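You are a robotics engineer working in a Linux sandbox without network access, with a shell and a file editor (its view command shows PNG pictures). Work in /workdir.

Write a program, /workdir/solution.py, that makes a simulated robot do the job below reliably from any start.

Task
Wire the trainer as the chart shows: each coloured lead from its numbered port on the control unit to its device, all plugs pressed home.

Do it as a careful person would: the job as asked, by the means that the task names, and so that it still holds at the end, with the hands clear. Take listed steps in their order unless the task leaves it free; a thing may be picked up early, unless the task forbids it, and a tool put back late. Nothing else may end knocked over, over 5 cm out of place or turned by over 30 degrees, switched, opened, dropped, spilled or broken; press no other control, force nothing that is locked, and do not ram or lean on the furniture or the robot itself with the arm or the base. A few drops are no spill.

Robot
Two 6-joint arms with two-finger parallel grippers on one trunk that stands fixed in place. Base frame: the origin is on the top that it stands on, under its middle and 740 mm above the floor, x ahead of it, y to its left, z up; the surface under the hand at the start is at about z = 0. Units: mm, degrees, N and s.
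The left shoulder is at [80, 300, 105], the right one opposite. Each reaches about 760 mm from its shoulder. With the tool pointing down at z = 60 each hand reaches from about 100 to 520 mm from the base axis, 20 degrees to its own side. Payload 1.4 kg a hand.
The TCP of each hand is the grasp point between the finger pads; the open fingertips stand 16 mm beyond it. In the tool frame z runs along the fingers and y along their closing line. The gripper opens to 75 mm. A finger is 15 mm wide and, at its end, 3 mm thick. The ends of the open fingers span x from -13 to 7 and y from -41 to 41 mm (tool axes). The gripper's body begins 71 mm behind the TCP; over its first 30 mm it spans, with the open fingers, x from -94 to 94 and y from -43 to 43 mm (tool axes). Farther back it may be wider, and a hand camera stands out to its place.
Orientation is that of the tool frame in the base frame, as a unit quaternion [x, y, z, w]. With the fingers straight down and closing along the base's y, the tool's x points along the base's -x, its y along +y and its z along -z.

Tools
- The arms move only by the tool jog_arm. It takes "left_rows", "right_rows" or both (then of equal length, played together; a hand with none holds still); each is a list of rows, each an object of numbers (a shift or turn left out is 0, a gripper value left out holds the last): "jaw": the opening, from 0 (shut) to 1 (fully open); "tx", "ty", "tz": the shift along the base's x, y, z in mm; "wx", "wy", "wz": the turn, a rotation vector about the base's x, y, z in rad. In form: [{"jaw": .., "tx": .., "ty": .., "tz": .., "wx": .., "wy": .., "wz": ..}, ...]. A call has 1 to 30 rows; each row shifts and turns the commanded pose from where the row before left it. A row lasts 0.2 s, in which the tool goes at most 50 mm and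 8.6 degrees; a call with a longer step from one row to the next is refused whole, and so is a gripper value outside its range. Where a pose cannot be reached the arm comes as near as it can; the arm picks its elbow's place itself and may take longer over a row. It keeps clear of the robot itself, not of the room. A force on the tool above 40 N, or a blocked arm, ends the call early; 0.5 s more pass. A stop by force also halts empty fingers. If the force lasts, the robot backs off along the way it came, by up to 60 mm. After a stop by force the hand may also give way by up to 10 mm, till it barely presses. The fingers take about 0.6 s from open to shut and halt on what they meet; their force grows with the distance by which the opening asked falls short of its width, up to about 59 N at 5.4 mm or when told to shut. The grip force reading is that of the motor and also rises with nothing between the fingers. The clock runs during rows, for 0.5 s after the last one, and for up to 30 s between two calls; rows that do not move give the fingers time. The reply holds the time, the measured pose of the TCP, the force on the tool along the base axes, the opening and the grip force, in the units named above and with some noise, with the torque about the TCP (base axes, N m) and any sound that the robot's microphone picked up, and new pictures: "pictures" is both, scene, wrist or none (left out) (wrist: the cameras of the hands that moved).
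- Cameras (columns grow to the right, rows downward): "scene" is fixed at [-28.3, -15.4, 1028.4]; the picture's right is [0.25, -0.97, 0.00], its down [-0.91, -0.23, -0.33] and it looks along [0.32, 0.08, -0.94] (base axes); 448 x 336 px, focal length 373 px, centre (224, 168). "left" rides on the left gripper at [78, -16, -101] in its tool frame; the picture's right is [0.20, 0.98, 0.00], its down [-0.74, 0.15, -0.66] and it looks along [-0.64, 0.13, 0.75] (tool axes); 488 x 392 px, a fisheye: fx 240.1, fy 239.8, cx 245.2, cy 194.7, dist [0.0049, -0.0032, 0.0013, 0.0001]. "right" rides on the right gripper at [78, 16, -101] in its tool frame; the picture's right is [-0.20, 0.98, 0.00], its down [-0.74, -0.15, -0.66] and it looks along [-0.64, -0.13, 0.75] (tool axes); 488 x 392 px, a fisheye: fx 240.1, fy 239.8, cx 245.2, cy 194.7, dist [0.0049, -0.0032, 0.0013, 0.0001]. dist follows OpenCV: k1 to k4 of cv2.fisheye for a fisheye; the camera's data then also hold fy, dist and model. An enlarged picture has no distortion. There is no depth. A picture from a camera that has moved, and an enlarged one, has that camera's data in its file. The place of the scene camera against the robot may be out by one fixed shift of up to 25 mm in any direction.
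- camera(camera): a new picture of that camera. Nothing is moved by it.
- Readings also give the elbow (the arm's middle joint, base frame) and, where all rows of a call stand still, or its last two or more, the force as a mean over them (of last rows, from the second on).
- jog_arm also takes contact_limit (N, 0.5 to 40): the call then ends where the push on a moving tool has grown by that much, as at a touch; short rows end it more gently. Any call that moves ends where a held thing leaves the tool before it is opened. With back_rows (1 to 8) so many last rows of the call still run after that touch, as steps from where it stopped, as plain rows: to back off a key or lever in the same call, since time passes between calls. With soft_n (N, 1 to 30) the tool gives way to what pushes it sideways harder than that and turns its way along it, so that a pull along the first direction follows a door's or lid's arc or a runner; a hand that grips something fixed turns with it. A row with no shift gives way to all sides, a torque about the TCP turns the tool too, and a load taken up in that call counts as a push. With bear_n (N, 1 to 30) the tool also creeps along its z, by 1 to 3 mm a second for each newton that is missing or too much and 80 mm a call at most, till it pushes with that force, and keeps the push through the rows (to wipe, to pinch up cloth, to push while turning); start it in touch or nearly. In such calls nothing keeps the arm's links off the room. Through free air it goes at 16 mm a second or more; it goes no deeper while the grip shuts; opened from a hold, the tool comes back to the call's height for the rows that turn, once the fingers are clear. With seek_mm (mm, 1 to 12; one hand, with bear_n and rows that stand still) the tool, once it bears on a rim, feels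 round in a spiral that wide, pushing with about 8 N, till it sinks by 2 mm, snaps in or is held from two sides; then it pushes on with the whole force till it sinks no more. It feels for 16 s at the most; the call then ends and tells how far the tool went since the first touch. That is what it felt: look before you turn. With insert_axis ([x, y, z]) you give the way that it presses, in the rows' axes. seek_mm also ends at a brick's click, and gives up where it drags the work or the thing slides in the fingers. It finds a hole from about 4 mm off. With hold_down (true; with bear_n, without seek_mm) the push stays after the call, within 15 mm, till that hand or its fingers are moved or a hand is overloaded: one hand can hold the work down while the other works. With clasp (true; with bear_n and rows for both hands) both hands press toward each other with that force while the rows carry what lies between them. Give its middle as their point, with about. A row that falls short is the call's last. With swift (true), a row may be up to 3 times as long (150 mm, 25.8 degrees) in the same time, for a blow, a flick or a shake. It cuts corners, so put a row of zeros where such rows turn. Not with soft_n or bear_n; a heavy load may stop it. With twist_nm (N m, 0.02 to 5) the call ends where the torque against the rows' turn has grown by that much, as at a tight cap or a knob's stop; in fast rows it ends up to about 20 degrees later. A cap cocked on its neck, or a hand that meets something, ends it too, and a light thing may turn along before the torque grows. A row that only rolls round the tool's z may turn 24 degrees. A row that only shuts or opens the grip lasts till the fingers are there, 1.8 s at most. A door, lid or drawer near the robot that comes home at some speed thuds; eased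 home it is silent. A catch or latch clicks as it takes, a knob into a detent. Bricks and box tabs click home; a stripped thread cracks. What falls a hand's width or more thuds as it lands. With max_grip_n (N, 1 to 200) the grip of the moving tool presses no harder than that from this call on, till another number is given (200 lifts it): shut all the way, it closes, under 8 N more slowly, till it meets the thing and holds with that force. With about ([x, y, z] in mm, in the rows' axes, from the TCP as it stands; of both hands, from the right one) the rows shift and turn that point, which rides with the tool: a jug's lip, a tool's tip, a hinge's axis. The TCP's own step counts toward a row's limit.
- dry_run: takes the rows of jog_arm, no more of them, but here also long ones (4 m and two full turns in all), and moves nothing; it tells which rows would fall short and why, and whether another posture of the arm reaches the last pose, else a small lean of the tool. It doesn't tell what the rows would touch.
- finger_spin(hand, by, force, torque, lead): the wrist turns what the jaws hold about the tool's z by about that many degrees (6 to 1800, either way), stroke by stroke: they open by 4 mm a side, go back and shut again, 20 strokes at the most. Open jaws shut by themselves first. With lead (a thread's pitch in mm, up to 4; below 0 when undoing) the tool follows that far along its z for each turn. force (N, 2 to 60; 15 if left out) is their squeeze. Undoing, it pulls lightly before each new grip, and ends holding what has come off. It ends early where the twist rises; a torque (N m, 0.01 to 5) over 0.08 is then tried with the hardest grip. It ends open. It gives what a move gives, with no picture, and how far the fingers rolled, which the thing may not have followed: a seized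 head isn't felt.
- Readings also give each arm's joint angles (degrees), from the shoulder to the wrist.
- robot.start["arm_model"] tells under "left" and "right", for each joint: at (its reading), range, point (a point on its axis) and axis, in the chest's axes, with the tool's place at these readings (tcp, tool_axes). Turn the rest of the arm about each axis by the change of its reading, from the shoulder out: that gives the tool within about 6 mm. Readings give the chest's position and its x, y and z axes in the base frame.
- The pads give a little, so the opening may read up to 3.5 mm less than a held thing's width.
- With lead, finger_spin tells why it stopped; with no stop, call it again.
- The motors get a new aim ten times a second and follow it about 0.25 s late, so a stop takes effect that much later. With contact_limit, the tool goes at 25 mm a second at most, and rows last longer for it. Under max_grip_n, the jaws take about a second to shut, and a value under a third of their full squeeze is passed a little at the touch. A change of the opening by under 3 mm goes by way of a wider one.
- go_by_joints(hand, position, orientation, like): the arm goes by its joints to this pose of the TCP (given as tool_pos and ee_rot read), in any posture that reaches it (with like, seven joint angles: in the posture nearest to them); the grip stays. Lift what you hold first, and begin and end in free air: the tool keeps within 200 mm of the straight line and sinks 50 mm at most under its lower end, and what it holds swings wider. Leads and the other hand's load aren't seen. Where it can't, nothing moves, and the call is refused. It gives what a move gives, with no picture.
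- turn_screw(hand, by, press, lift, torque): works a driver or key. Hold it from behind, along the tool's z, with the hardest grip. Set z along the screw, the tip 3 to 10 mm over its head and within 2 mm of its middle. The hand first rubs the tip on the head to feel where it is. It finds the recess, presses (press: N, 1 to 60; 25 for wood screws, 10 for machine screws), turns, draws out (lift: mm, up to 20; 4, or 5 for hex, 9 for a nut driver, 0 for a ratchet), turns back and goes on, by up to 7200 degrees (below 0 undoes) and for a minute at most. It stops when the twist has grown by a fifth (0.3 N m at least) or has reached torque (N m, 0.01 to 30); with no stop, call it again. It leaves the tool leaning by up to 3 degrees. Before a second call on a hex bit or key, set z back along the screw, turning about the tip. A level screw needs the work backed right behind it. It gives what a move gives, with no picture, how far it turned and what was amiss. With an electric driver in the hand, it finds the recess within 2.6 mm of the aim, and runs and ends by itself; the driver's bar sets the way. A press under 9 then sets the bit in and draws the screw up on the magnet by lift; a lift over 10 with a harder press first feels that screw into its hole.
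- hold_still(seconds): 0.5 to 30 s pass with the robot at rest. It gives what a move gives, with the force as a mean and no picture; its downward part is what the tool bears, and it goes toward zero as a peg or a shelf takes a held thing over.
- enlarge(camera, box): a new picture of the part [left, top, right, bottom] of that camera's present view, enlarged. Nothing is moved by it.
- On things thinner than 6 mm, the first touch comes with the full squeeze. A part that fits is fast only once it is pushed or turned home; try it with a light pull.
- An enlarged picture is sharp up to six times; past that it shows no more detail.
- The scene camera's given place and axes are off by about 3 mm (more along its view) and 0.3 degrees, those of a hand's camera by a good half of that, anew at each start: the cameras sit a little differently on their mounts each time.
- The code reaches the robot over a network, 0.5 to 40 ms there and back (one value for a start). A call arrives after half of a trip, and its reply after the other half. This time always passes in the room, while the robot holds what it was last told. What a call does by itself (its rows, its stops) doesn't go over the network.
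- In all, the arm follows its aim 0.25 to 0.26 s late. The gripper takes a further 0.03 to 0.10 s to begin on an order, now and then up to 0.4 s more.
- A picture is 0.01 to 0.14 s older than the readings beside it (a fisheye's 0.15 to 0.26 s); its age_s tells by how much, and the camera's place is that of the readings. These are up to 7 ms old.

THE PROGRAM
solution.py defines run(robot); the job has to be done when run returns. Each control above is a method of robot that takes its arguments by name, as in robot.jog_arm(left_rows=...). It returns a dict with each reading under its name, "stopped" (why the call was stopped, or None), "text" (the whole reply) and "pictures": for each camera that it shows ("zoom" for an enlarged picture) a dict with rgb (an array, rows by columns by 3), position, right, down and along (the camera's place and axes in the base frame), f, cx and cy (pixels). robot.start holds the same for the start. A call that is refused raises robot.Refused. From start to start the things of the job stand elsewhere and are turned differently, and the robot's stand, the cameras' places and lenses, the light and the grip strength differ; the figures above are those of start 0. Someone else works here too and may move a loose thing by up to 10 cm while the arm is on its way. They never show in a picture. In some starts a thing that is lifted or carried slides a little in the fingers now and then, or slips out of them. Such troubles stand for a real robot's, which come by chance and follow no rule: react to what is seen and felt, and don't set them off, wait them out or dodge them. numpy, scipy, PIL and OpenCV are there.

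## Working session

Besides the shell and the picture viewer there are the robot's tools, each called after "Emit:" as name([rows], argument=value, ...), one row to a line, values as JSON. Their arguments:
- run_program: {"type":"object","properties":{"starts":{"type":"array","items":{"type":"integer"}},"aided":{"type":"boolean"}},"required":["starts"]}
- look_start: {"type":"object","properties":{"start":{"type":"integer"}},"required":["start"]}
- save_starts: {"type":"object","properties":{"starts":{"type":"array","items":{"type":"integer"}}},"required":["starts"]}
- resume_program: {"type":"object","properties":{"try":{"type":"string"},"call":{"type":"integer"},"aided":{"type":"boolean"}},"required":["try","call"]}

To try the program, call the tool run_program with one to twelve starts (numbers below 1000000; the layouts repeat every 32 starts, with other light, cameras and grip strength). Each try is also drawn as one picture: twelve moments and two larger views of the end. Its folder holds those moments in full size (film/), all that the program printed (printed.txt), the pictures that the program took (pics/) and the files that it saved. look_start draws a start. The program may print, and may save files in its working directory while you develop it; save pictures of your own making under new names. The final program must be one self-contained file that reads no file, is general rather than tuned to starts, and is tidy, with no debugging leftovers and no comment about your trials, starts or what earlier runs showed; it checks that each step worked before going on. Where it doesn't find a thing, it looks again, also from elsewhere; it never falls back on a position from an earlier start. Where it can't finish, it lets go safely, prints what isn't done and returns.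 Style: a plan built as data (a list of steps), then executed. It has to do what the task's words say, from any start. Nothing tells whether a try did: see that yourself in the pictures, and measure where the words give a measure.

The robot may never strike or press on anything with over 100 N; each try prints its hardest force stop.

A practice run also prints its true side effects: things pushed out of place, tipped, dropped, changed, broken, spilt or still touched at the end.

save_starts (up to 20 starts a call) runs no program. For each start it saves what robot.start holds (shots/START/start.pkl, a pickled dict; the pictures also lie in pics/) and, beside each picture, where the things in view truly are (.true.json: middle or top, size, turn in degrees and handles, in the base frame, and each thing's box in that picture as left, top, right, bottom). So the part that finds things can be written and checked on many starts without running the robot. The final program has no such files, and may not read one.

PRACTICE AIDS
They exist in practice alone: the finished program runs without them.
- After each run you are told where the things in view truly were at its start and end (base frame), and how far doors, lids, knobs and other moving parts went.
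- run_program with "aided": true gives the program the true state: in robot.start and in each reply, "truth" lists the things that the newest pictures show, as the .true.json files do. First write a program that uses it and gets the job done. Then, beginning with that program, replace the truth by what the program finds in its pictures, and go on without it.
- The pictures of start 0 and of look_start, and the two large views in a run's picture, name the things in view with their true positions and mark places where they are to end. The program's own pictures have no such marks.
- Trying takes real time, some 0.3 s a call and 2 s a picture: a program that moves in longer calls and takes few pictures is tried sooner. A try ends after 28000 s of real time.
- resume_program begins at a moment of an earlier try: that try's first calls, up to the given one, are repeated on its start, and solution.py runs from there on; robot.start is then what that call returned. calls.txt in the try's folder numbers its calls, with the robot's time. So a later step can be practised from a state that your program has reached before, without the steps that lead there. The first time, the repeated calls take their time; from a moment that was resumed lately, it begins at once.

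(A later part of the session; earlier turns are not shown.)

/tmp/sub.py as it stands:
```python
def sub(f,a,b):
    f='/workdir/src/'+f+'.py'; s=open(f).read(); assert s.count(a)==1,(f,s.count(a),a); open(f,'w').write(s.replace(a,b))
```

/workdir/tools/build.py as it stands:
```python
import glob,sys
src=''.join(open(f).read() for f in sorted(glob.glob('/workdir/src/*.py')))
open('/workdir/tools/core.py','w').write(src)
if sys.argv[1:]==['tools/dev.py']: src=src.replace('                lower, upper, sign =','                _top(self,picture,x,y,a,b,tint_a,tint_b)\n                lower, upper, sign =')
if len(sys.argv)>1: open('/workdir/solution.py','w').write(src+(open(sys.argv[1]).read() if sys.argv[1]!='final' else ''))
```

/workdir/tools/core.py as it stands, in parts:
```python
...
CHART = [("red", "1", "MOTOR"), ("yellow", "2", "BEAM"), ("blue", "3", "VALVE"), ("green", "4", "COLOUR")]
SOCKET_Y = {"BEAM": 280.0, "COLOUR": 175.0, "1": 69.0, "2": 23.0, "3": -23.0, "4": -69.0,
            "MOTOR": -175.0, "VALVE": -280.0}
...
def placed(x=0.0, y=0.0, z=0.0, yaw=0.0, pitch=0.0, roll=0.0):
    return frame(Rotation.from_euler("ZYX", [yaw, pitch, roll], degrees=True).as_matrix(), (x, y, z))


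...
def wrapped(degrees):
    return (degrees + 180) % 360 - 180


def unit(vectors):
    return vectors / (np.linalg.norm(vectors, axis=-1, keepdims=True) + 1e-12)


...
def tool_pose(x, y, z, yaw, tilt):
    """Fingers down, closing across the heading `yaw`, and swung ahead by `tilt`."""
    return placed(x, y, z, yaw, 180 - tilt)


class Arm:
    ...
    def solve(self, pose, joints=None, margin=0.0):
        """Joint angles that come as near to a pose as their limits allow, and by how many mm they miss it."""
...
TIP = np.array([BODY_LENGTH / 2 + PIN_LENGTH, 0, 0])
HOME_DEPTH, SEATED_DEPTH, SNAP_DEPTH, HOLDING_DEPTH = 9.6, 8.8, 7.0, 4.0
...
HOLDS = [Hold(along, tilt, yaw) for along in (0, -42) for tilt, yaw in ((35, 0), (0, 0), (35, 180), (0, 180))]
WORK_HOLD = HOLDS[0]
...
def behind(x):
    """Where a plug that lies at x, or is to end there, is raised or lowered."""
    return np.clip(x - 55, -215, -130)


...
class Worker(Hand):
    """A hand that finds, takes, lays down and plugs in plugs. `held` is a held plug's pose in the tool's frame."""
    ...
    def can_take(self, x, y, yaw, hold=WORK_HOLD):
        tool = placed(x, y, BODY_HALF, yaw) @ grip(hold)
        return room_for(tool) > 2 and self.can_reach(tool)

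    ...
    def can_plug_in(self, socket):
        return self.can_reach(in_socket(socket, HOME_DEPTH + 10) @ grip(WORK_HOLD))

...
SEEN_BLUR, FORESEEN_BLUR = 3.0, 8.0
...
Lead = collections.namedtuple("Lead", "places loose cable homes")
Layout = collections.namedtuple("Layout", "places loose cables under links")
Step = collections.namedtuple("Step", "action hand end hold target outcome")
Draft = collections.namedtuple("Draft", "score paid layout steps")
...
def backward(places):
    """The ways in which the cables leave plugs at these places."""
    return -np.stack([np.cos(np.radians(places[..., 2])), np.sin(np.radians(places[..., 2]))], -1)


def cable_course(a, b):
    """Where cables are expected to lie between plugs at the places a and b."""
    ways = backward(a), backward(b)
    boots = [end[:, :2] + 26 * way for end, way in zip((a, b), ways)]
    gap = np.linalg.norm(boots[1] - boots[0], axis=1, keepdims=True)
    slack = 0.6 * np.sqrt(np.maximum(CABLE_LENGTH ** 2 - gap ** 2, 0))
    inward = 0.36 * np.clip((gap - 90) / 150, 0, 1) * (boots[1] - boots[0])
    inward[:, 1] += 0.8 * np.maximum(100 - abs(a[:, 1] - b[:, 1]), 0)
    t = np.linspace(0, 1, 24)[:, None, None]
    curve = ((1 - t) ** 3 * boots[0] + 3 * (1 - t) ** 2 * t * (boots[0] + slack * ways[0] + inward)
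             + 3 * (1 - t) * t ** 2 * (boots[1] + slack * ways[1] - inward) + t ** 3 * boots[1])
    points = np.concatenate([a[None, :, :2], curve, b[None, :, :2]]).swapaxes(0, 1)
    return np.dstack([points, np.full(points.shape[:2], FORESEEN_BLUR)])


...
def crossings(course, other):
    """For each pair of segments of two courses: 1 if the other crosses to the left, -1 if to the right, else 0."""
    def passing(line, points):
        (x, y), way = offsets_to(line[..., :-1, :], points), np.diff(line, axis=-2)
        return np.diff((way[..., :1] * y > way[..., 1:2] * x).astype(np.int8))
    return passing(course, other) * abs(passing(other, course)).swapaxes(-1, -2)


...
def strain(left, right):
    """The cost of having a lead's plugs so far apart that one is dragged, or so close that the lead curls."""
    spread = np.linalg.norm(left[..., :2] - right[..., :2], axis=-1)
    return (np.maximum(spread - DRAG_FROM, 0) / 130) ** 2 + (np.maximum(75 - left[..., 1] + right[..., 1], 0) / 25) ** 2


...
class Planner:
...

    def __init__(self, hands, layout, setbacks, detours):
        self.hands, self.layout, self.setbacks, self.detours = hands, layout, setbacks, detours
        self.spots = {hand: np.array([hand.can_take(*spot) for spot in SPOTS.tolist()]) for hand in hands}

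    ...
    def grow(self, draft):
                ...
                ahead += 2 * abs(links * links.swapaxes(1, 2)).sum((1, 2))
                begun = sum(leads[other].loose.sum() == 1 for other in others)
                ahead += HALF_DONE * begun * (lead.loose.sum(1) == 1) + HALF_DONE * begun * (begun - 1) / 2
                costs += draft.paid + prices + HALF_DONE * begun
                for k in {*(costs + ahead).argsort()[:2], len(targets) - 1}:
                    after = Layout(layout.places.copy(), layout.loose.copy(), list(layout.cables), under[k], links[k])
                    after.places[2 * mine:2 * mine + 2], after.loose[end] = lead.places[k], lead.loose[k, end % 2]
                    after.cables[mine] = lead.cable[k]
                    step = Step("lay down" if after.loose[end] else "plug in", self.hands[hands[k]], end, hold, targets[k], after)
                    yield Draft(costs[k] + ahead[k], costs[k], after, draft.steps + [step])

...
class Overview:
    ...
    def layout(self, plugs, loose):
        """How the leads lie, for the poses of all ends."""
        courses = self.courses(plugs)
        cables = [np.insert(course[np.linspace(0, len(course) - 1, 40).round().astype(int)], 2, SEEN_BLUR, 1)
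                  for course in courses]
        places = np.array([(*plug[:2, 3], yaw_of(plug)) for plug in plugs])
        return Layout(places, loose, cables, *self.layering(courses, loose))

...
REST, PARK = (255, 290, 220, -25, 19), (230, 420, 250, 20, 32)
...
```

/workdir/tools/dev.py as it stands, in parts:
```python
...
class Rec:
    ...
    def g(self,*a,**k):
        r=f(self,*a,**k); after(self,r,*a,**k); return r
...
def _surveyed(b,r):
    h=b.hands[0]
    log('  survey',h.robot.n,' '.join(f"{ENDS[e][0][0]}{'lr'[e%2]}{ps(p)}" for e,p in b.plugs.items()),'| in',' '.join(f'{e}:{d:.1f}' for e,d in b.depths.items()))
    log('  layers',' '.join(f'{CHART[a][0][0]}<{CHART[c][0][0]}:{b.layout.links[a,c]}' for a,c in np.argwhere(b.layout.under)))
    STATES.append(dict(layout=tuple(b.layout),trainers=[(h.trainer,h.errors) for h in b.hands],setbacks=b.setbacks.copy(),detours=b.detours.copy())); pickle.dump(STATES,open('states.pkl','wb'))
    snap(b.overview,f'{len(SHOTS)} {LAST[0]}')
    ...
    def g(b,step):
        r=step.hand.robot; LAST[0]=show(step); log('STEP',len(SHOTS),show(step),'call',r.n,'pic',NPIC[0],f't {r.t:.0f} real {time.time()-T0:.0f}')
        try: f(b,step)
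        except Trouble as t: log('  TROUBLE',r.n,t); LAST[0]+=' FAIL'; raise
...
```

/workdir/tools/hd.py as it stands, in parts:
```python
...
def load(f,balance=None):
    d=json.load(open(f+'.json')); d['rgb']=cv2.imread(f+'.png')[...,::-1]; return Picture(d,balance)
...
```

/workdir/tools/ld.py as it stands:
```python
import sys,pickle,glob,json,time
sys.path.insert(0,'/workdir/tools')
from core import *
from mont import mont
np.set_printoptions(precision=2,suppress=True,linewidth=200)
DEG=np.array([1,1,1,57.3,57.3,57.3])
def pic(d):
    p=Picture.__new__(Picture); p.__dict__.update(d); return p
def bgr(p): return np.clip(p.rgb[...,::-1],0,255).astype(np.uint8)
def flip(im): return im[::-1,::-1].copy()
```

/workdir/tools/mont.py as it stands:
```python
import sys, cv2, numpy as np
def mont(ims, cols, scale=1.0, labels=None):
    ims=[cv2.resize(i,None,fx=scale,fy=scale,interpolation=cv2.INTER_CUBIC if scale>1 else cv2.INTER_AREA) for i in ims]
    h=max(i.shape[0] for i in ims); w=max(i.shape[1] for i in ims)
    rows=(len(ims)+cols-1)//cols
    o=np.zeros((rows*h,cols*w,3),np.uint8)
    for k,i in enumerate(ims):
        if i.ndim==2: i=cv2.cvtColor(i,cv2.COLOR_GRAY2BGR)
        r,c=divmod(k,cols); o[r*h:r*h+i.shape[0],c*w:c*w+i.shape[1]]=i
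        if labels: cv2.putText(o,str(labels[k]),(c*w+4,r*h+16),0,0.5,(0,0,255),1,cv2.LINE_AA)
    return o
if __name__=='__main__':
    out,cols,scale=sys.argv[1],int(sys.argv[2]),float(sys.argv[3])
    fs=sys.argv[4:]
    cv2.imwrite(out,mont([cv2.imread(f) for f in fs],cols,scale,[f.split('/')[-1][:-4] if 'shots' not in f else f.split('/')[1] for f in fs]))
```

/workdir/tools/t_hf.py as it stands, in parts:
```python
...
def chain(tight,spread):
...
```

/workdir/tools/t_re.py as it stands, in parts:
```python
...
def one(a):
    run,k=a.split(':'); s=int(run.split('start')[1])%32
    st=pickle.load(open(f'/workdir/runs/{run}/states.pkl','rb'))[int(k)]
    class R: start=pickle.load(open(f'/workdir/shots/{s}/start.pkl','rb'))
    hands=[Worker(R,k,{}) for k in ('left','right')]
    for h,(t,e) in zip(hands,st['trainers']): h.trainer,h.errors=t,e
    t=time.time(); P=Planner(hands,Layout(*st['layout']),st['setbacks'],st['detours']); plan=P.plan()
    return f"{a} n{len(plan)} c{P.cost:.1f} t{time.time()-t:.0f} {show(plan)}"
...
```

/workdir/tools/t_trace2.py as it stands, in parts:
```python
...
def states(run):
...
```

View /workdir/view/a.png

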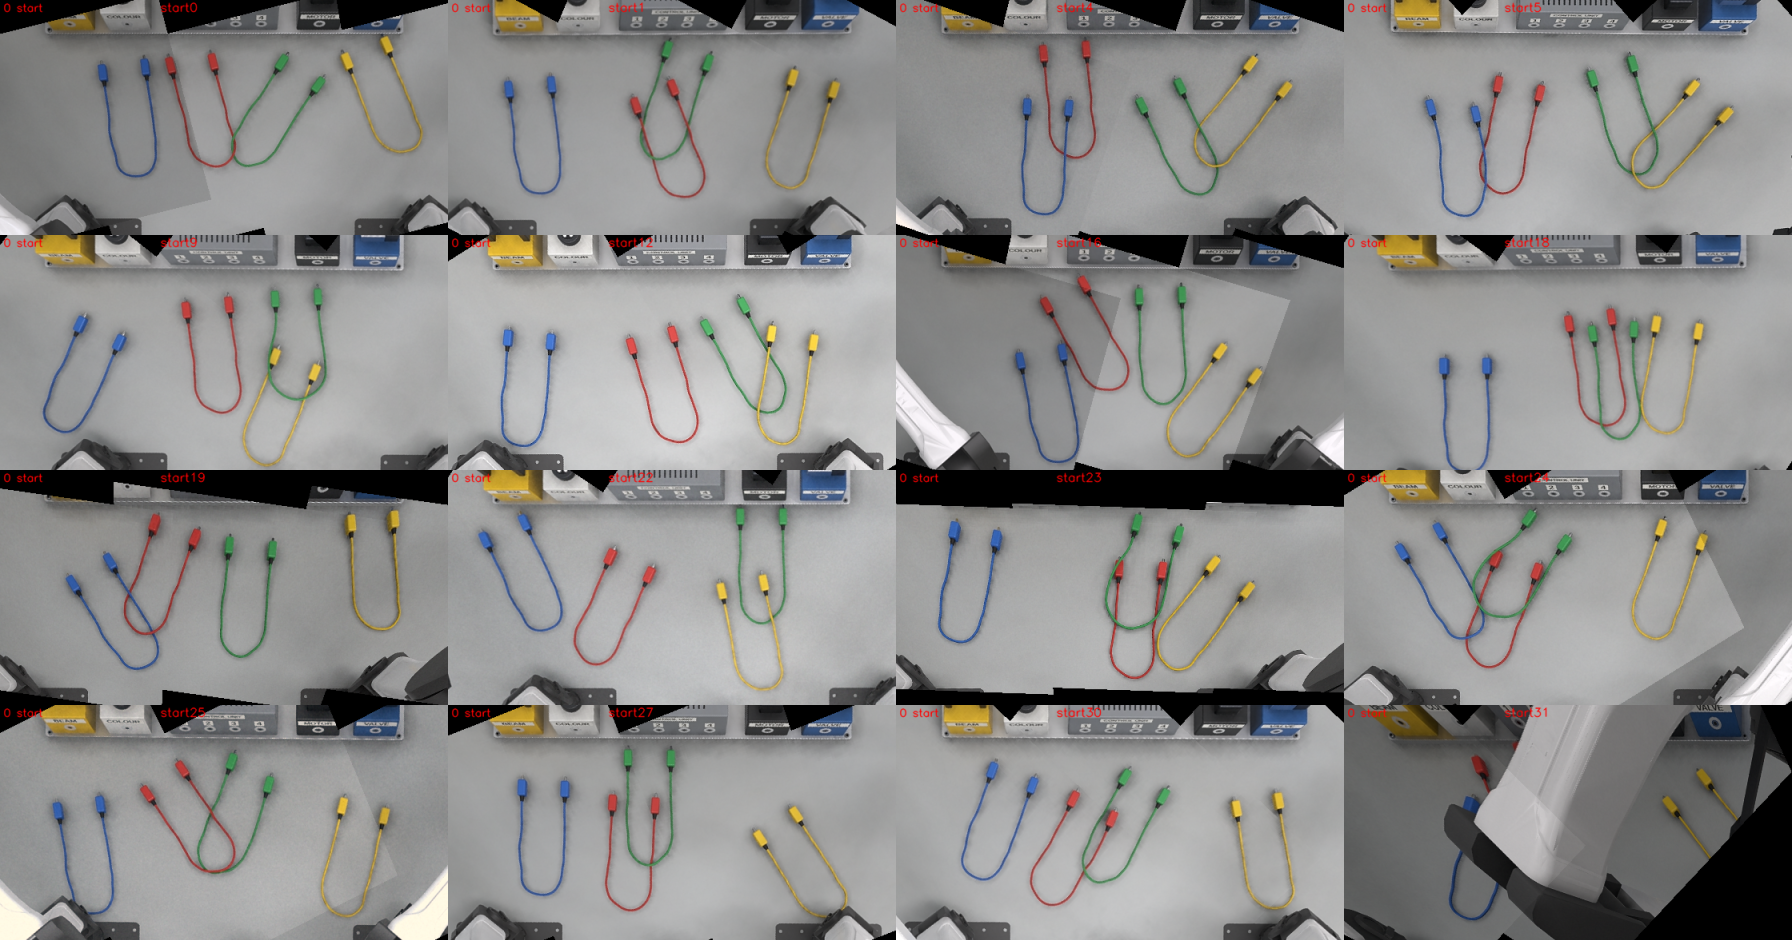

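```bash
cd /workdir/tools && cat t_plan.py | head -40; grep -h "^STEP" ../runs/038_*/log.txt ../runs/037_*/log.txt | grep -o "(\-\?[0-9]*, [0-9]*, [0-9]*).*call" | cut -d' ' -f1-3 | sort | uniq -c; cat > t_reach2.py <<'E'
from ld import *
class R: start=pickle.load(open('/workdir/shots/0/start.pkl','rb'))
h=Worker(R,'left',{}); h.trainer=placed(444,0,0); h.errors=np.zeros(18); h.joints=h.solve(tool_pose(*REST))[0]
for x in (-70,-110,-150,-190,-230):
    print(x,' '.join(''.join('#' if h.can_take(x,y,w) else '.' for w in (60,40,20,0,-20,-40,-60)) for y in range(420,-181,-60)))
print('   ',' '.join(f'{y:^7}' for y in range(420,-181,-60)))
E
OMP_NUM_THREADS=1 python3 t_reach2.py
```

```text
from ld import *
TR=pickle.load(open('/workdir/view/trainer.pkl','rb'))
def setup(s):
    import os
    if os.path.exists(f'/workdir/runs/035_start{s}'):
        from t_trace import RS,load
        D=load(s); O=Overview(RS(D),D['trainers'][0],D['plugs'])
        class R: start=pickle.load(open(f'/workdir/shots/{s}/start.pkl','rb'))
        hands=[Worker(R,k,{}) for k in ('left','right')]
        for h,t in zip(hands,D['trainers']): h.trainer=placed(t[0,3],t[1,3],0,yaw_of(t))
        return hands,O.layout([D['plugs'][e] for e in range(8)],np.ones(8,bool))
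    class R: start=pickle.load(open(f'/workdir/shots/{s}/start.pkl','rb'))
    hands=[Worker(R,k,{}) for k in ('left','right')]; x0,y0,_=TR[s]; x0=444 if x0<470 else 494
    for h in hands: h.trainer=placed(x0,y0)
    t=json.load(open(f'/workdir/shots/{s}/pics/000_scene.true.json'))['things']
    for k in ('left','right'): t+=json.load(open(f'/workdir/shots/{s}/pics/000_{k}.true.json'))['things']
    P=[]
    for c,_,_ in CHART:
        v=sorted({(min(a['centre'][0]-x0,-35),a['centre'][1]-y0,(a['yaw']+180)%180-90) for a in t if a['name']==c+' plug'},key=lambda p:-p[1])
        if len(v)!=2: return None,None
        P+=v
    P=np.array(P); C=cable_course(P[0::2],P[1::2]); C[...,2]=SEEN_BLUR
    U=np.zeros((4,4),bool); K=np.zeros((4,4),int)
    for a,b in itertools.combinations(range(4),2):
        sg=crossings(C[a,:,:2],C[b,:,:2]); U[b,a]=sg.any(); K[b,a]=sg.sum()
    return hands,Layout(P,np.ones(8,bool),list(C),U,K)

def show(plan): return ' '.join(f"{p.hand.side[0].upper()}:{ENDS[p.end][0][0]}"+(ENDS[p.end][1][:2] if p.action=='plug in' else f"{'lr'[p.end%2]}({p.target[0]:.0f},{p.target[1]:.0f})")+('' if p.hold==WORK_HOLD else str(tuple(p.hold)))+'*'*int(abs(p.outcome.links*p.outcome.links.T).sum()//2) for p in plan)
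def one(s):
    hands,L=setup(s)
    if L is None: return f'{s} missing'
    o=''
    for w in (10,):
        t=time.time(); P=Planner(hands,L,collections.Counter(),collections.Counter()); plan=P.plan(w)
        o+=f"{s} y{hands[0].trainer[1,3]:.0f} w{w} n{len(plan)} c{P.cost:.1f} t{time.time()-t:.0f} {show(plan)}\n"
    return o[:-1]
if __name__=='__main__':
    import multiprocessing as mp
    for r in mp.Pool(2).imap(one,map(int,sys.argv[1:])): print(r,flush=True)
      2 (-42, 0, 0)
     33 (-42, 35, 0)
      1 (-42, 35, 180)
      3 (0, 35, 180)
-70 ####### ####### ####### ####### ####### ####### ####### .###### .###### ...#### .......
-110 ####### ####### ####### ####### ####### ####### .###### .###### .###### ...#### .......
-150 ####### ###.### ###.### ####.## ####### .###### .###### .###### .###### ...#### .......
-190 ##.#### ##..### ##...## ###...# .###..# .###### .###### .###### ..##### ...#### .......
-230 #...##. #....## ##....# ###.... .###... .####.. ..##### ..##### ..##### ...#### .......
      420     360     300     240     180     120     60       0      -60    -120    -180  grep: warning: stray \ before -
```

```bash
cd /workdir && cat > src/g_plan.py <<'E'


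# ---------------------------------------------------------------- planning

# The two ends of a lead follow each other, the left one first. A place is x, y and heading of a plug.
ENDS = [(colour, socket) for colour, *sockets in CHART for socket in sorted(sockets, key=SOCKET_Y.get, reverse=True)]
HOME_PLACES = np.array([(HOME_DEPTH - TIP[0], SOCKET_Y[socket], 0) for _, socket in ENDS])
SPOTS = np.array([(x, y, 0.0) for x in range(-230, -70, 25) for y in range(-380, 401, 20)])
HERE, HOME = len(SPOTS), len(SPOTS) + 1
CABLE_LENGTH, CABLE_POINTS, NARROWEST, WIDEST = 380.0, 30, 70.0, 300.0
MAP_CORNER, MAP_SIZE, CELL = np.array([-400.0, -465.0]), np.array([392, 930]), 3
DOUBT = 7.0  # By how much more a plug or cable may be off when it is only foreseen.

# Costs, where a plain move costs 1.
CLEARING, SWITCHING, COVERED, HOOKED, BURIED = 2.2, 0.6, 2.5, 4.0, 7.0

# `under[a, b]` tells that lead a passes under lead b, and `links[a, b]` is the sum of the signs of those
# crossings. Carrying a plug of a cannot change that sum. If both sums are not 0, the leads are hooked.
Layout = collections.namedtuple("Layout", "places loose cables under links")
Step = collections.namedtuple("Step", "action hand end hold target outcome")
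Way = collections.namedtuple("Way", "end hand hold heading take lay")
Draft = collections.namedtuple("Draft", "score paid lies under links bother steps")

# For each order of wiring: whether lead a comes before lead b.
ORDERS = np.array([np.less.outer(ranks, ranks) for ranks in itertools.permutations(range(len(CHART)))], np.float32)


def backward(places):
    """The ways in which the cables leave plugs at these places."""
    return -np.stack([np.cos(np.radians(places[..., 2])), np.sin(np.radians(places[..., 2]))], -1)


def cable_course(a, b):
    """Where cables are expected to lie between plugs at the places a and b."""
    ways = backward(a), backward(b)
    boots = [end[:, :2] + 26 * way for end, way in zip((a, b), ways)]
    gap = np.linalg.norm(boots[1] - boots[0], axis=1, keepdims=True)
    slack = 0.6 * np.sqrt(np.maximum(CABLE_LENGTH ** 2 - gap ** 2, 0))
    inward = 0.36 * np.clip((gap - 90) / 150, 0, 1) * (boots[1] - boots[0])
    inward[:, 1] += 0.8 * np.maximum(100 - abs(a[:, 1] - b[:, 1]), 0)
    t = np.linspace(0, 1, CABLE_POINTS - 2)[:, None, None]
    curve = ((1 - t) ** 3 * boots[0] + 3 * (1 - t) ** 2 * t * (boots[0] + slack * ways[0] + inward)
             + 3 * (1 - t) * t ** 2 * (boots[1] + slack * ways[1] - inward) + t ** 3 * boots[1])
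    return np.concatenate([a[None, :, :2], curve, b[None, :, :2]]).swapaxes(0, 1)


def crossings(course, other):
    """For each pair of segments of two courses: 1 if the other crosses to the left, -1 if to the right, else 0."""
    def passing(line, points):
        offsets, way = points[..., None, :, :] - line[..., :-1, None, :], np.diff(line, axis=-2)
        return np.diff((way[..., :1] * offsets[..., 1] > way[..., 1:] * offsets[..., 0]).astype(np.int8))
    return passing(course, other) * abs(passing(other, course)).swapaxes(-1, -2)


def cells(points):
    """Where these points are in a map of distances."""
    index = np.clip((points[..., :2] - MAP_CORNER) // CELL, 0, MAP_SIZE // CELL - 1).astype(np.int32)
    return index[..., 1] * (MAP_SIZE[0] // CELL) + index[..., 0]


def distances_to(*courses):
    """A map of the table that tells how far the nearest of these courses is."""
    image = np.ones(MAP_SIZE[::-1] // CELL, np.uint8)
    cv2.polylines(image, [((course - MAP_CORNER) // CELL).astype(np.int32) for course in courses], False, 0)
    return CELL * cv2.distanceTransform(image, cv2.DIST_L2, 5).ravel()


def within(distance, reach):
    """Rises from 0 to 1 as a distance comes within reach."""
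    return expit((reach - distance) / 3)


class Shadow:
    """How a lead that lies so is in the way of others."""

    def __init__(self, places, cable, doubt):
        plugs = places[:, None, :2] + backward(places)[:, None] * np.array([[-10], [18]])
        self.to_cable, self.to_plugs = distances_to(cable) - doubt, distances_to(*plugs) - doubt

    def hinders(self, pinches, doubt=0, by_cable=3):
        """The cost of closing the fingers at these cells."""
        return np.maximum(4 * within(self.to_plugs[pinches], 26 + doubt),
                          by_cable * within(self.to_cable[pinches], 17 + doubt))

    def meets(self, cables, doubt):
        """How surely each cable, given by its cells, crosses this lead, and how surely it lies by a plug of it."""
        return within(self.to_cable[cables].min(-1), 7 + doubt), within(self.to_plugs[cables].min(-1), 17 + doubt)


def shadows_of(layout):
    return [Shadow(layout.places[2 * k:2 * k + 2], cable, 0) for k, cable in enumerate(layout.cables)]


def hindrance(layout, end, hold):
    """For each lead, what it adds to the cost of taking a plug with this hold."""
    pinch = cells(layout.places[end, :2] - hold.along * backward(layout.places[end]))
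    return np.array([(k != end // 2) * shadow.hinders(pinch, 0, 3 if hold.along or layout.under[end // 2, k] else 1.5)
                     for k, shadow in enumerate(shadows_of(layout))])


WIRED = [Shadow(homes, cable_course(homes[:1], homes[1:])[0], DOUBT) for homes in HOME_PLACES.reshape(-1, 2, 3)]


class Lead:
    """All ways in which one lead may lie, with each plug on a spot, where it is now or in its socket."""

    def __init__(self, index, layout):
        ends = [2 * index, 2 * index + 1]
        self.places = np.array([np.vstack([SPOTS, layout.places[end], HOME_PLACES[end]]) for end in ends])
        (x, y), now = np.moveaxis(self.places[0, :, None, :2] - self.places[1, :, :2], -1, 0), HOME - layout.loose[ends]
        allowed = (np.hypot(x, y) < WIDEST) & (y >= NARROWEST)
        allowed[tuple(now)] = True
        self.pairs = np.argwhere(allowed)
        self.now = (self.pairs == now).all(1).argmax()
        self.plugs, self.loose = self.places[[0, 1], self.pairs], self.pairs != HOME
        self.cables = cable_course(self.plugs[:, 0], self.plugs[:, 1])
        self.cables[self.now] = layout.cables[index]
        self.cells, self.doubt = cells(self.cables), DOUBT * (np.arange(len(self.pairs)) != self.now)
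        self.blocks = np.stack([np.maximum(*wired.meets(self.cells, self.doubt)) * (k != index)
                                for k, wired in enumerate(WIRED)], 1) * self.loose.any(1, keepdims=True)
        travel = abs(self.plugs - HOME_PLACES[ends])[..., 1]
        self.to_go = (1.2 * np.maximum(1, 0.5 + travel / 200) * self.loose).sum(1)

        # Carrying a plug far from its mate drags that along or, if it is plugged in, tugs at it.
        mates, spread = self.plugs[:, ::-1, :2], np.hypot(x, y)[allowed][:, None]
        lowered = np.stack([behind(self.plugs[..., 0]), self.plugs[..., 1]], -1)
        tug = np.linalg.norm(lowered - mates, axis=-1) * self.loose
        self.strain = np.where(self.loose[:, ::-1], (np.maximum(spread - 230, 0) / 90) ** 2, 9 * (tug > WIDEST))
        self.dragged = cells(mates + unit(lowered - (60, 0) - mates) * 0.35 * np.maximum(spread - 170, 0)[..., None])
        self.shadow = functools.cache(lambda lie: Shadow(self.plugs[lie], self.cables[lie], self.doubt[lie]))

    def search(self, start, ways, arriving, most):
        """Finds the cheapest moves from one lie to all others, up to `most` of them.

        Gives the costs, and a function that tells the moves to a lie: each as its way and the pair that it ends in.
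        """
        arrive = np.full((2, HOME + 1, HOME + 1), np.inf, np.float32)
        arrive[0, self.pairs[:, 0], self.pairs[:, 1]], arrive[1, self.pairs[:, 1], self.pairs[:, 0]] = arriving.T
        tables = [np.full(arrive.shape[1:], np.inf, np.float32)]
        tables[0][tuple(self.pairs[start])] = 0
        for _ in range(most):
            tables.append(tables[-1].copy())
            for way in ways:
                before, after = (table.T if way.end % 2 else table for table in tables[-2:])
                np.minimum(after, (before + way.take[:, None]).min(0) + way.lay[:, None] + arrive[way.end % 2], out=after)

        def moves_to(lie):
            pair, moves = self.pairs[lie].copy(), []
            for after, before in itertools.pairwise(tables[::-1]):
                if after[tuple(pair)] < before[tuple(pair)]:
                    costs = np.array([(before[pair[0]] if way.end % 2 else before[:, pair[1]])
                                      + way.take + way.lay[pair[way.end % 2]]
                                      + arrive[way.end % 2][tuple(np.roll(pair, way.end % 2))] for way in ways])
                    choice, source = np.unravel_index(costs.argmin(), costs.shape)
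                    moves.insert(0, (ways[choice], pair.copy()))
                    pair[ways[choice].end % 2] = source
            return moves
        return tables[-1][tuple(self.pairs.T)], moves_to


class Planner:
    """A beam search for the order in which leads are laid aside and wired, so that none is buried or tangled."""

    def __init__(self, hands, layout, setbacks, haste, busy):
        self.hands, self.layout, self.setbacks, self.haste, self.busy = hands, layout, setbacks, haste, busy
        self.leads = [Lead(index, layout) for index in range(len(CHART))]
        self.ways = [list(self.ways_for(end)) for end in range(len(ENDS))]

    def ways_for(self, end):
        """The hands and holds that move a plug, with the costs of taking and of laying it at each of its places.

        Holds other than the working one only take it where it is now and lay it nearby, to turn it or to free it.
        """
        places, here = self.leads[end // 2].places[end % 2], self.layout.places[end].round().tolist()
        backmost = np.maximum(-180 - places[:, 0], 0) / 80
        prices = {(hand, hold): self.haste + 0.6 * (hold != WORK_HOLD) + self.setbacks[end, hand.side, hold.along]
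                  + (hold.yaw != 0) for hand in self.hands for hold in HOLDS
                  if self.layout.loose[end] and hand.can_take(*here, hold)}
        for hand in self.hands:
            stretch = np.maximum(-(places[:, 1] + hand.trainer[1, 3]) * hand.sign, 0) / 600
            reach = np.where([hand.can_take(x - 10, y, 0) for x, y, _ in SPOTS.tolist()], 0, np.inf)
            take = np.r_[reach + self.haste, prices.get((hand, WORK_HOLD), np.inf), np.inf]
            lay = np.r_[reach, np.inf, 0 if hand.can_plug_in(ENDS[end][1]) else np.inf]
            yield Way(end, hand, WORK_HOLD, 0, take + stretch, lay + stretch + backmost)
        totals = {key: price + hindrance(self.layout, end, key[1]).sum() for key, price in prices.items()}
        plain = min(totals.get((hand, WORK_HOLD), np.inf) for hand in self.hands)
        for hand, hold in [key for key in sorted(totals, key=totals.get) if totals[key] < plain - 0.7][:3]:
            for heading in (-100, 100) if hold.yaw else (0,):
                turning = abs(wrapped(heading + hold.yaw) - wrapped(here[2] + hold.yaw))
                near = [turning < 150 and np.hypot(x - here[0], y - here[1]) < 130 and hand.can_take(x, y, heading, hold)
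                        and any(other.can_take(x, y, heading) for other in self.hands) for x, y, _ in SPOTS.tolist()]
                take = np.where(np.arange(HOME + 1) == HERE, prices[hand, hold], np.inf)
                yield Way(end, hand, hold, heading, take, np.where(near + [False] * 2, backmost, np.inf))

    def options(self, draft, mine, shadows):
        """Searches the moves of one lead while the others lie still. A covered lead is moved only once."""
        lead, spot = self.leads[mine], np.arange(HOME + 1) < HERE
        ways, arriving = [], lead.strain.copy()
        for way in self.ways[2 * mine] + self.ways[2 * mine + 1]:
            places = lead.places[way.end % 2]
            pinches = cells(places[:, :2] - way.hold.along * backward(places))
            take = sum(shadow.hinders(pinches, DOUBT * spot, 3 if way.hold.along or draft.under[mine, k] else 1.5)
                       for k, shadow in shadows.items())
            lay = sum(shadow.hinders(cells(places), DOUBT) for shadow in shadows.values()) * spot
            ways.append(way._replace(take=np.float32(way.take + take), lay=np.float32(way.lay + lay)))
        for shadow in shadows.values():
            worse = shadow.hinders(lead.dragged) - shadow.hinders(lead.cells[:, [-1, 0]])
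            arriving += 0.6 * np.maximum(worse, 0) * lead.loose[:, ::-1]
        return lead.search(draft.lies[mine], ways, arriving, 1 if draft.under[mine].any() else 7)

    def outlook(self, lies, bother):
        """About what is left to pay for these lies. `bother[a, b]` tells how surely lead b hinders moving lead a."""
        count = len(bother)
        loose, blocks = (np.stack([np.broadcast_to(getattr(lead, name)[lie], (count, size))
                                   for lead, lie in zip(self.leads, lies)], 1) for name, size in (("loose", 2), ("blocks", 4)))
        bother = bother * loose.any(2)[..., None]
        waits = np.maximum(bother, blocks.swapaxes(1, 2)) * loose.any(2)[..., None] * loose.any(2)[:, None]
        cleared = np.minimum(np.float32(waits).transpose(2, 0, 1) @ ORDERS.transpose(2, 1, 0), 1).sum(0).min(1)
        return (self.haste * (sum(lead.to_go[lie] for lead, lie in zip(self.leads, lies)) + CLEARING * cleared)
                + BURIED * (bother * ~loose.all(2)[:, None]).sum((1, 2)))

    def grow(self, draft, mine):
        """The most promising drafts in which one more lead has been wired or laid elsewhere."""
        lead = self.leads[mine]
        shadows = {k: other.shadow(draft.lies[k]) for k, other in enumerate(self.leads) if k != mine}
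        costs, moves_to = self.options(draft, mine, shadows)
        lies = np.flatnonzero((costs > 0) & (costs < np.inf))
        costs = draft.paid + costs[lies] + COVERED * draft.under[mine].sum()
        costs += SWITCHING * (not draft.steps and mine != self.busy)
        under, links, bother = (np.repeat(table[None], len(lies), 0) for table in (draft.under, draft.links, draft.bother))

        def new_links(k, chosen):
            theirs = self.leads[k].cables[draft.lies[k]]
            return draft.links[mine, k] + crossings(lead.cables[lies[chosen]], theirs).sum((-2, -1))
        for k, shadow in shadows.items():
            crossing, by_plugs = shadow.meets(lead.cells[lies], DOUBT)
            if draft.links[mine, k]:
                links[:, k, mine] = new_links(k, np.s_[:])
                crossing = links[:, k, mine] != 0
            elif draft.under[mine, k]:
                under[:, mine, k] = crossing > 0.5
            under[:, k, mine] = crossing > 0.5
            hindered = shadow.hinders(lead.cells[lies][:, [0, -1]], 0, 1.5) * lead.loose[lies]
            bother[:, mine, k] = np.maximum(under[:, mine, k], hindered.max(1) / 4)
            bother[:, k, mine] = np.maximum(crossing, by_plugs)
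        hooks = HOOKED * abs(links * links.swapaxes(1, 2))
        costs += hooks[:, mine].sum(1)
        after = [lies if k == mine else lie for k, lie in enumerate(draft.lies)]
        scores = costs + self.outlook(after, bother) + hooks.sum((1, 2)) / 2
        kinds = np.c_[lead.blocks[lies] > 0.5, lead.loose[lies]] @ 2 ** np.arange(len(CHART) + 2)
        order = scores.argsort()
        for n in {*order[np.sort(np.unique(kinds[order], return_index=True)[1])[:3]], *np.flatnonzero(kinds == 0)}:
            for k in shadows:
                links[n, k, mine] = new_links(k, n) * under[n, k, mine]
            places = np.vstack([other.plugs[lie] for other, lie in zip(self.leads, draft.lies)])
            steps = list(draft.steps)
            for way, pair in moves_to(lies[n]):
                places[2 * mine:2 * mine + 2] = lead.places[[0, 1], pair]
                steps.append(Step("plug in" if pair[way.end % 2] == HOME else "lay down", way.hand, way.end, way.hold,
                                  places[way.end] + (0, 0, way.heading), places.copy()))
            yield Draft(scores[n], costs[n], [lies[n] if k == mine else lie for k, lie in enumerate(draft.lies)],
                        under[n], links[n], bother[n], steps)

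    def unwired(self, draft):
        return [k for k, lie in enumerate(draft.lies) if self.leads[k].loose[lie].any()]

    @staticmethod
    def best_of(drafts, count):
        """The best drafts whose plugs do not end about where those of a better one do."""
        chosen = []
        for draft in sorted(drafts, key=lambda draft: draft.score):
            if all(abs(draft.steps[-1].outcome - other.steps[-1].outcome)[:, :2].max() > 45 for other in chosen):
                chosen.append(draft)
        return chosen[:count]

    def plan(self, width=6):
        """Each round wires one more lead, after laying others elsewhere up to six times."""
        bother = np.maximum(self.layout.under, np.array([hindrance(self.layout, end, WORK_HOLD) * loose / 4 for end, loose
                                                         in enumerate(self.layout.loose)]).reshape(len(CHART), 2, -1).max(1))
        beam = [Draft(0.0, 0.0, [lead.now for lead in self.leads], self.layout.under, self.layout.links, bother, [])]
        while True:
            drafts, further, left = beam, [], len(self.unwired(beam[0]))
            for _ in range(7):
                grown = [longer for draft in drafts for k in self.unwired(draft)
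                         if not draft.steps or draft.steps[-1].end // 2 != k or draft.under[k].any()
                         for longer in self.grow(draft, k)]
                further = self.best_of(further + [draft for draft in grown if len(self.unwired(draft)) < left], width)
                limit = further[0].score + 1 if further else np.inf
                drafts = self.best_of([d for d in grown if len(self.unwired(d)) == left and d.score < limit], width)
            if not further:
                return beam[0]
            beam = further
E
python3 - <<'E'
import sys; sys.path.insert(0,'/tmp')
from sub import sub
sub('g_view','''MAP_CORNER = np.array([-400.0, -465.0])
MAP_GRID = np.stack(np.meshgrid(np.arange(MAP_CORNER[0], -8), np.arange(MAP_CORNER[1], 465), [2.0]), -1)[:, :, 0]''','''MAP_GRID = np.stack(np.meshgrid(*map(np.arange, MAP_CORNER, MAP_CORNER + MAP_SIZE), [2.0]), -1)[:, :, 0]''')
sub('g_view','''        cables = [np.insert(course[np.linspace(0, len(course) - 1, 40).round().astype(int)], 2, SEEN_BLUR, 1)
                  for course in courses]
''','''        cables = [course[np.linspace(0, len(course) - 1, CABLE_POINTS).round().astype(int)] for course in courses]
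''')
sub('a_base','from scipy.spatial.distance import cdist\n','')
E
cat > tools/t_new.py <<'E'
from ld import *
import core
COL=[(40,40,220),(0,190,230),(220,90,30),(50,160,40)]
def show(plan): return ' '.join(f"{p.hand.side[0].upper()}:{ENDS[p.end][0][0]}"+(ENDS[p.end][1][:2] if p.action=='plug in' else f"{'lr'[p.end%2]}({p.target[0]:.0f},{p.target[1]:.0f})")+('' if p.hold==WORK_HOLD else str(tuple(p.hold))) for p in plan)
def draw(places,cables,label):
    im=np.full((112,235,3),235,np.uint8)
    f=lambda p:(int((117-p[1]/3.6)*16),int((4-p[0]/3.6)*16))
    for k,c in enumerate(cables):
        for a,b in zip(c,c[1:]): cv2.line(im,f(a),f(b),COL[k],1,cv2.LINE_AA,4)
        for e in (2*k,2*k+1): cv2.circle(im,f(places[e]),44,COL[k],-1,cv2.LINE_AA,4)
    cv2.putText(im,label,(1,109),0,.36,(0,0,0),1,cv2.LINE_AA); im[:,-1]=0; im[-1]=0
    return im
def load(a):
    run,k=(a+':0').split(':')[:2]; s=int(run.split('start')[1])%32
    st=pickle.load(open(f'/workdir/runs/{run}/states.pkl','rb'))[int(k)]
    class R: start=pickle.load(open(f'/workdir/shots/{s}/start.pkl','rb'))
    hands=[Worker(R,k,{}) for k in ('left','right')]
    for h,(t,e) in zip(hands,st['trainers']): h.trainer,h.errors=t,e; h.joints=h.solve(tool_pose(REST[0],REST[1]*h.sign,REST[2],REST[3]*h.sign,REST[4]))[0]
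    L=Layout(*st['layout']); L=L._replace(cables=[c[np.linspace(0,len(c)-1,CABLE_POINTS).round().astype(int),:2] for c in L.cables])
    return hands,L,st
def one(a):
    hands,L,st=load(a)
    t0=time.time(); P=Planner(hands,L,st['setbacks'],1,None); t=time.time()
    parent={}; g=P.grow; n=[0]
    def grow(d,k):
        n[0]+=1
        for c in g(d,k): parent[id(c)]=(d,c); yield c
    P.grow=grow
    D=P.plan(); chain=[D]
    while id(chain[0]) in parent: chain.insert(0,parent[id(chain[0])][0])
    ims=[draw(np.vstack([l.plugs[i] for l,i in zip(P.leads,d.lies)]),[l.cables[i] for l,i in zip(P.leads,d.lies)],
              (f'{len(d.steps)} paid {d.paid:.1f} sc {d.score:.1f}' if d.steps else a+' '+' '.join(f'{CHART[a][0][0]}<{CHART[c][0][0]}' for a,c in np.argwhere(L.under)))) for d in chain[:-1]]
    ims=(ims+[0*ims[0]]*8)[:8]
    return f"{a} n{len(D.steps)} c{D.paid:.1f} t{t-t0:.0f}+{time.time()-t:.0f} g{n[0]} {show(D.steps)}",np.hstack(ims)
if __name__=='__main__':
    import multiprocessing as mp
    ims=[]
    for r,im in mp.Pool(2).imap(one,sys.argv[1:]): print(r,flush=True); ims.append(im)
    cv2.imwrite('/workdir/view/a.png',np.vstack(ims))
E
python3 tools/build.py && cd tools && OMP_NUM_THREADS=1 python3 t_new.py 037_start0 037_start1 038_start4 038_start9 038_start12 038_start18 038_start23 038_start24
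```

```text
037_start0 n15 c21.0 t5+8 g199 R:gl(-205,20) R:rMO L:r1 R:g4 L:br(-80,-20) L:bl(-205,100) R:br(-180,-160) R:yl(-80,-20) R:yr(-205,-100) L:yl(-130,100) L:y2 L:yBE L:gCO L:b3 R:bVA
037_start1 n16 c55.9 t5+7 g305 L:br(-205,100) R:yl(-180,-80) R:yr(-80,-160) R:yl(-80,100) R:y2 L:yBE L:bl(-80,180) R:br(-105,-100) L:b3 R:bVA R:rMO R:rl(-205,20) R:gl(-130,20) R:r1 L:gCO R:g4
038_start4 n20 c29.6 t6+6 g182 R:gr(-180,-200) R:yl(-205,-140) L:br(-80,0) L:bl(-105,100) R:br(-105,-100) L:b3 R:bVA R:gl(-205,0) R:yr(-130,-280) L:rr(-130,-20) L:r1 R:rMO R:yl(-230,-60) R:yr(-230,-140) L:yl(-180,100) R:y2 L:yBE L:gl(-180,40) R:g4 L:gCO
038_start9 n15 c18.3 t6+7 g186 L:rr(-155,-40) L:rl(-205,100) L:gl(-80,40) R:g4 L:gCO L:r1 L:yl(-205,100) R:rMO L:y2 L:br(-80,100) L:bl(-130,180) L:br(-205,-100) L:b3 R:bVA L:yBE
038_start12 n17 c20.7 t6+7 g200 L:br(-205,100) R:rr(-180,-60) L:rl(-205,20) R:yl(-130,0) R:yr(-130,-120) L:yl(-105,100) R:y2 L:yBE R:gl(-130,20) R:g4 L:gCO L:r1 L:bl(-205,180) R:br(-130,-100) L:b3 R:bVA R:rMO
038_start18 n16 c19.7 t6+8 g141 L:gl(-180,40) R:gr(-180,-200) R:rMO L:r1 R:g4 L:gCO R:yl(-80,0) L:br(-205,0) R:yr(-80,-100) L:yl(-80,100) R:y2 L:yBE L:bl(-80,100) R:br(-80,-100) L:b3 R:bVA
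038_start23 n15 c17.9 t7+5 g135 L:gCO R:gr(-180,60) R:rMO R:r1 R:g4 R:yl(-205,0) L:br(-105,80) L:bl(-180,160) R:br(-80,-100) L:b3 R:bVA R:yr(-80,-100) R:yl(-80,100) R:y2 L:yBE
038_start24 n17 c22.3 t6+8 g251 R:gr(-105,-60) R:yl(-180,-100) R:yr(-180,-200) L:gl(-80,20)(-42, 35, 0) L:rl(-180,220) R:g4 L:gCO R:yl(-205,0) L:br(-80,20) R:yr(-205,-80) L:bl(-80,100) R:br(-105,-100) L:b3 R:bVA L:yl(-180,160) R:y2 L:yBE
```

View /workdir/view/a.png

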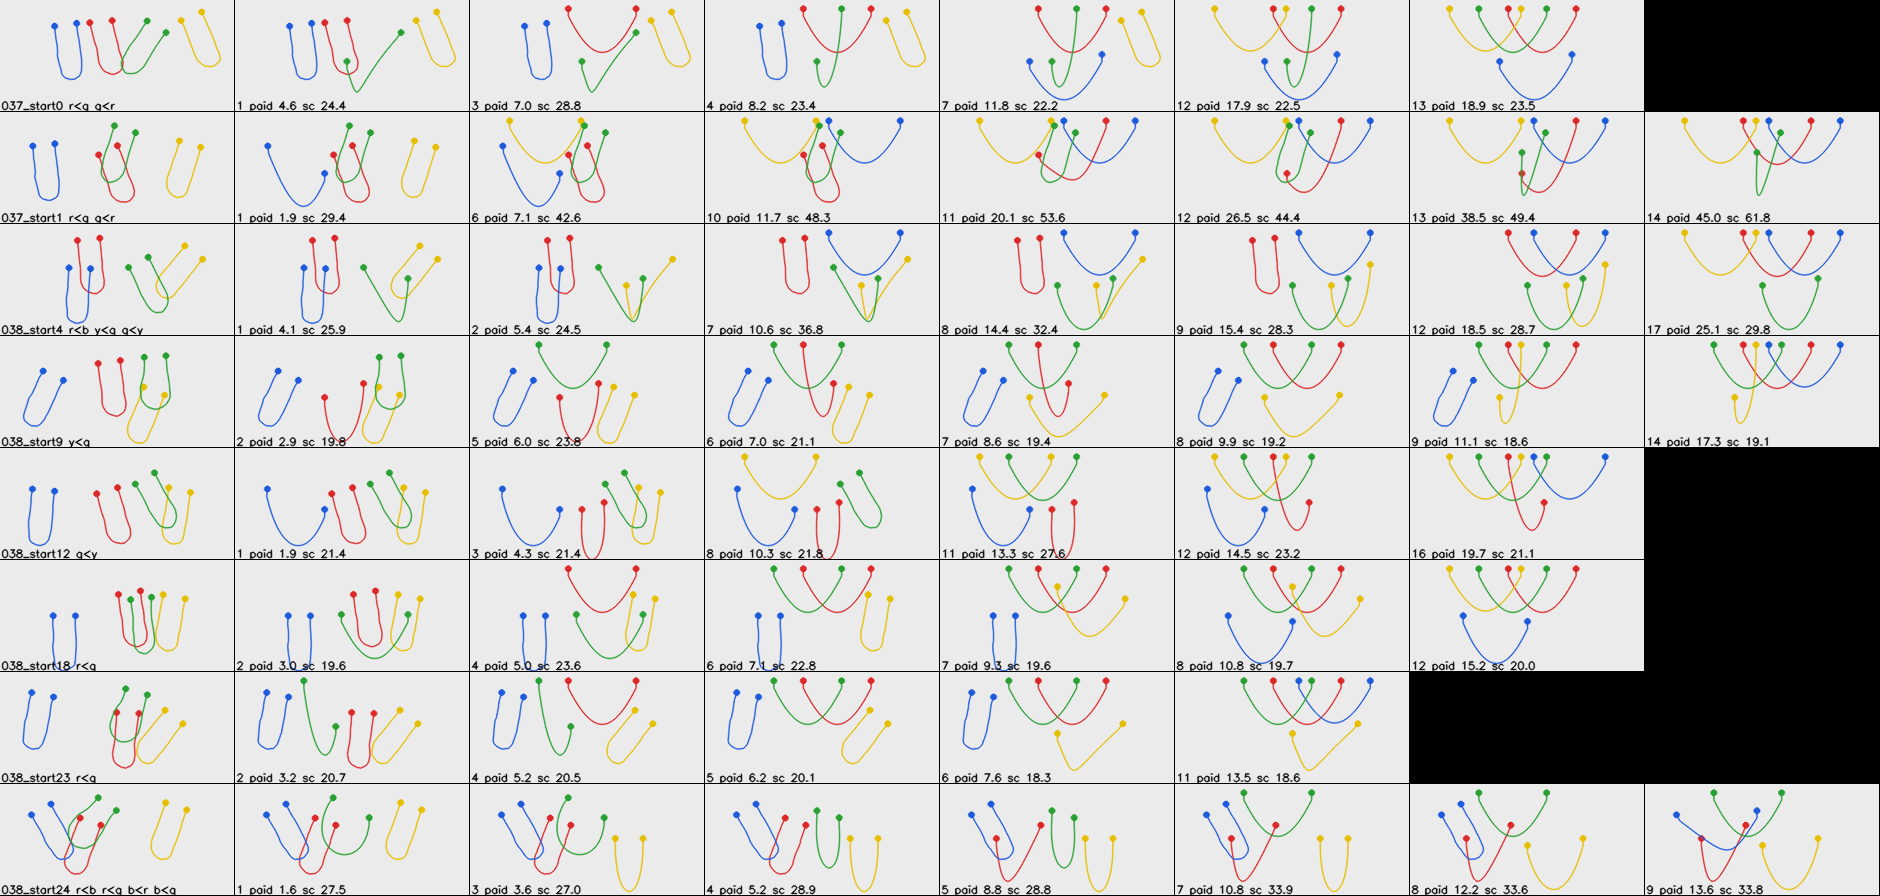

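```bash
cd /workdir && python3 - <<'E'
import sys; sys.path.insert(0,'/tmp')
from sub import sub
sub('g_plan','CLEARING, SWITCHING, COVERED, HOOKED, BURIED = 2.2, 0.6, 2.5, 4.0, 7.0','CLEARING, SWITCHING, COVERED, HOOKED, BURIED = 2.2, 0.6, 2.5, 8.0, 4.0')
sub('g_plan','''            bother[:, k, mine] = np.maximum(crossing, by_plugs)
''','''            bother[:, k, mine] = np.maximum(crossing, by_plugs)
            buried = draft.bother[k, mine] * (not lead.loose[draft.lies[mine]].all())
            if k in self.unwired(draft):
                costs += BURIED * np.maximum(bother[:, k, mine] * ~lead.loose[lies].all(1) - buried, 0)
''')
sub('g_plan','costs += hooks[:, mine].sum(1)','costs += hooks[:, mine].sum(1) / 2')
sub('g_plan','backmost = np.maximum(-180 - places[:, 0], 0) / 80','backmost = np.maximum(-155 - places[:, 0], 0) / 75')
sub('g_plan','''            lay = sum(shadow.hinders(cells(places), DOUBT) for shadow in shadows.values()) * spot''','''            lay = sum(shadow.hinders(cells(places), DOUBT) + 0.1 * shadow.hinders(cells(places), 3 * DOUBT)
                      for shadow in shadows.values()) * spot''')
sub('g_plan','''        """The best drafts whose plugs do not end about where those of a better one do."""
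        chosen = []
        for draft in sorted(drafts, key=lambda draft: draft.score):
            if all(abs(draft.steps[-1].outcome - other.steps[-1].outcome)[:, :2].max() > 45 for other in chosen):
                chosen.append(draft)
        return chosen[:count]''','''        """The best drafts that differ from each other. No more than half of them end with the same lead."""
        chosen = []
        for draft in sorted(drafts, key=lambda draft: draft.score):
            last, others = draft.steps[-1], [other.steps[-1] for other in chosen]
            if (all(abs(last.outcome - other.outcome)[:, :2].max() > 45 for other in others)
                    and sum(last.end // 2 == other.end // 2 for other in others) < count / 2):
                chosen.append(draft)
        return chosen[:count]''')
E
sed -i 's/ims=(ims+\[0\*ims\[0\]\]\*8)\[:8\]/ims=(ims+[0*ims[0]]*9)[:9]/; s/np.full((112,235,3)/np.full((106,210,3)/; s/117-p\[1\]\/3.6/105-p[1]\/4/; s/4-p\[0\]\/3.6/2-p[0]\/4/; s/(1,109)/(1,103)/' tools/t_new.py
python3 tools/build.py && cd tools && OMP_NUM_THREADS=1 python3 t_new.py 037_start0 037_start1 038_start4 038_start9 038_start12 038_start18 038_start23 038_start24
```

```text
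037_start0 n15 c27.5 t5+6 g203 L:gl(-155,40) R:rMO L:r1 R:g4 L:br(-80,-20) L:bl(-205,100) R:br(-155,-160) R:yl(-80,-20) R:yr(-205,-100) L:yl(-130,120) L:y2 L:yBE L:gCO L:b3 R:bVA
037_start1 n16 c35.5 t5+6 g189 R:rr(-155,-100) R:rl(-205,20) R:g4 L:gCO R:r1 R:rMO R:yl(-80,-100) R:yr(-155,-180) R:yl(-80,100) R:y2 L:br(-130,60) L:bl(-155,180) R:br(-80,-100) L:b3 R:bVA L:yBE
038_start4 n15 c28.9 t3+4 g201 L:bl(-155,240) L:br(-205,0) R:gr(-155,-220) R:rr(-80,-80) L:r1 R:rMO R:yl(-80,-20) R:yr(-80,-100) L:yl(-80,160) R:y2 L:bl(-130,100) R:br(-80,-100) L:b3 R:bVA L:yBE
038_start9 n15 c22.9 t3+4 g185 L:rr(-155,-40) L:rl(-205,100) L:gl(-80,40) R:g4 L:gCO L:r1 L:yl(-205,100) R:rMO L:y2 L:br(-80,100) L:bl(-130,180) L:br(-205,-100) L:b3 R:bVA L:yBE
038_start12 n16 c46.2 t4+4 g211 R:rMO L:r1 L:br(-205,80) R:yl(-80,0) R:yr(-230,-80) L:yl(-130,120) R:y2 L:yBE L:gl(-80,120) L:bl(-80,200) R:br(-105,-80) L:bl(-80,0) R:bVA R:b3 R:g4 L:gCO
038_start18 n16 c22.8 t4+5 g134 R:yl(-155,40) L:br(-205,100) R:yr(-155,-180) L:yl(-130,100) R:y2 L:yBE R:gr(-155,-180) L:gl(-180,40) R:rMO L:r1 R:g4 L:gCO L:bl(-230,180) L:br(-230,-100) L:b3 R:bVA
038_start23 n16 c21.8 t5+3 g104 L:gCO R:gr(-155,60) L:br(-180,220) R:rMO R:r1 R:g4 R:yl(-230,20) L:br(-80,100) L:bl(-155,180) R:br(-80,-100) L:b3 R:bVA R:yr(-230,-60) L:yl(-155,180) R:y2 L:yBE
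038_start24 n18 c36.7 t4+5 g228 R:g4 L:gl(-80,20)(-42, 35, 0) L:gCO L:rl(-130,240)(-42, 35, 0) R:yl(-205,-20) R:yr(-205,-100) L:br(-80,100) L:bl(-155,180) R:br(-130,-100) L:b3 R:bVA L:rr(-155,160) L:yl(-80,100) L:rr(-180,-40) L:r1 R:rMO R:y2 L:yBE
```

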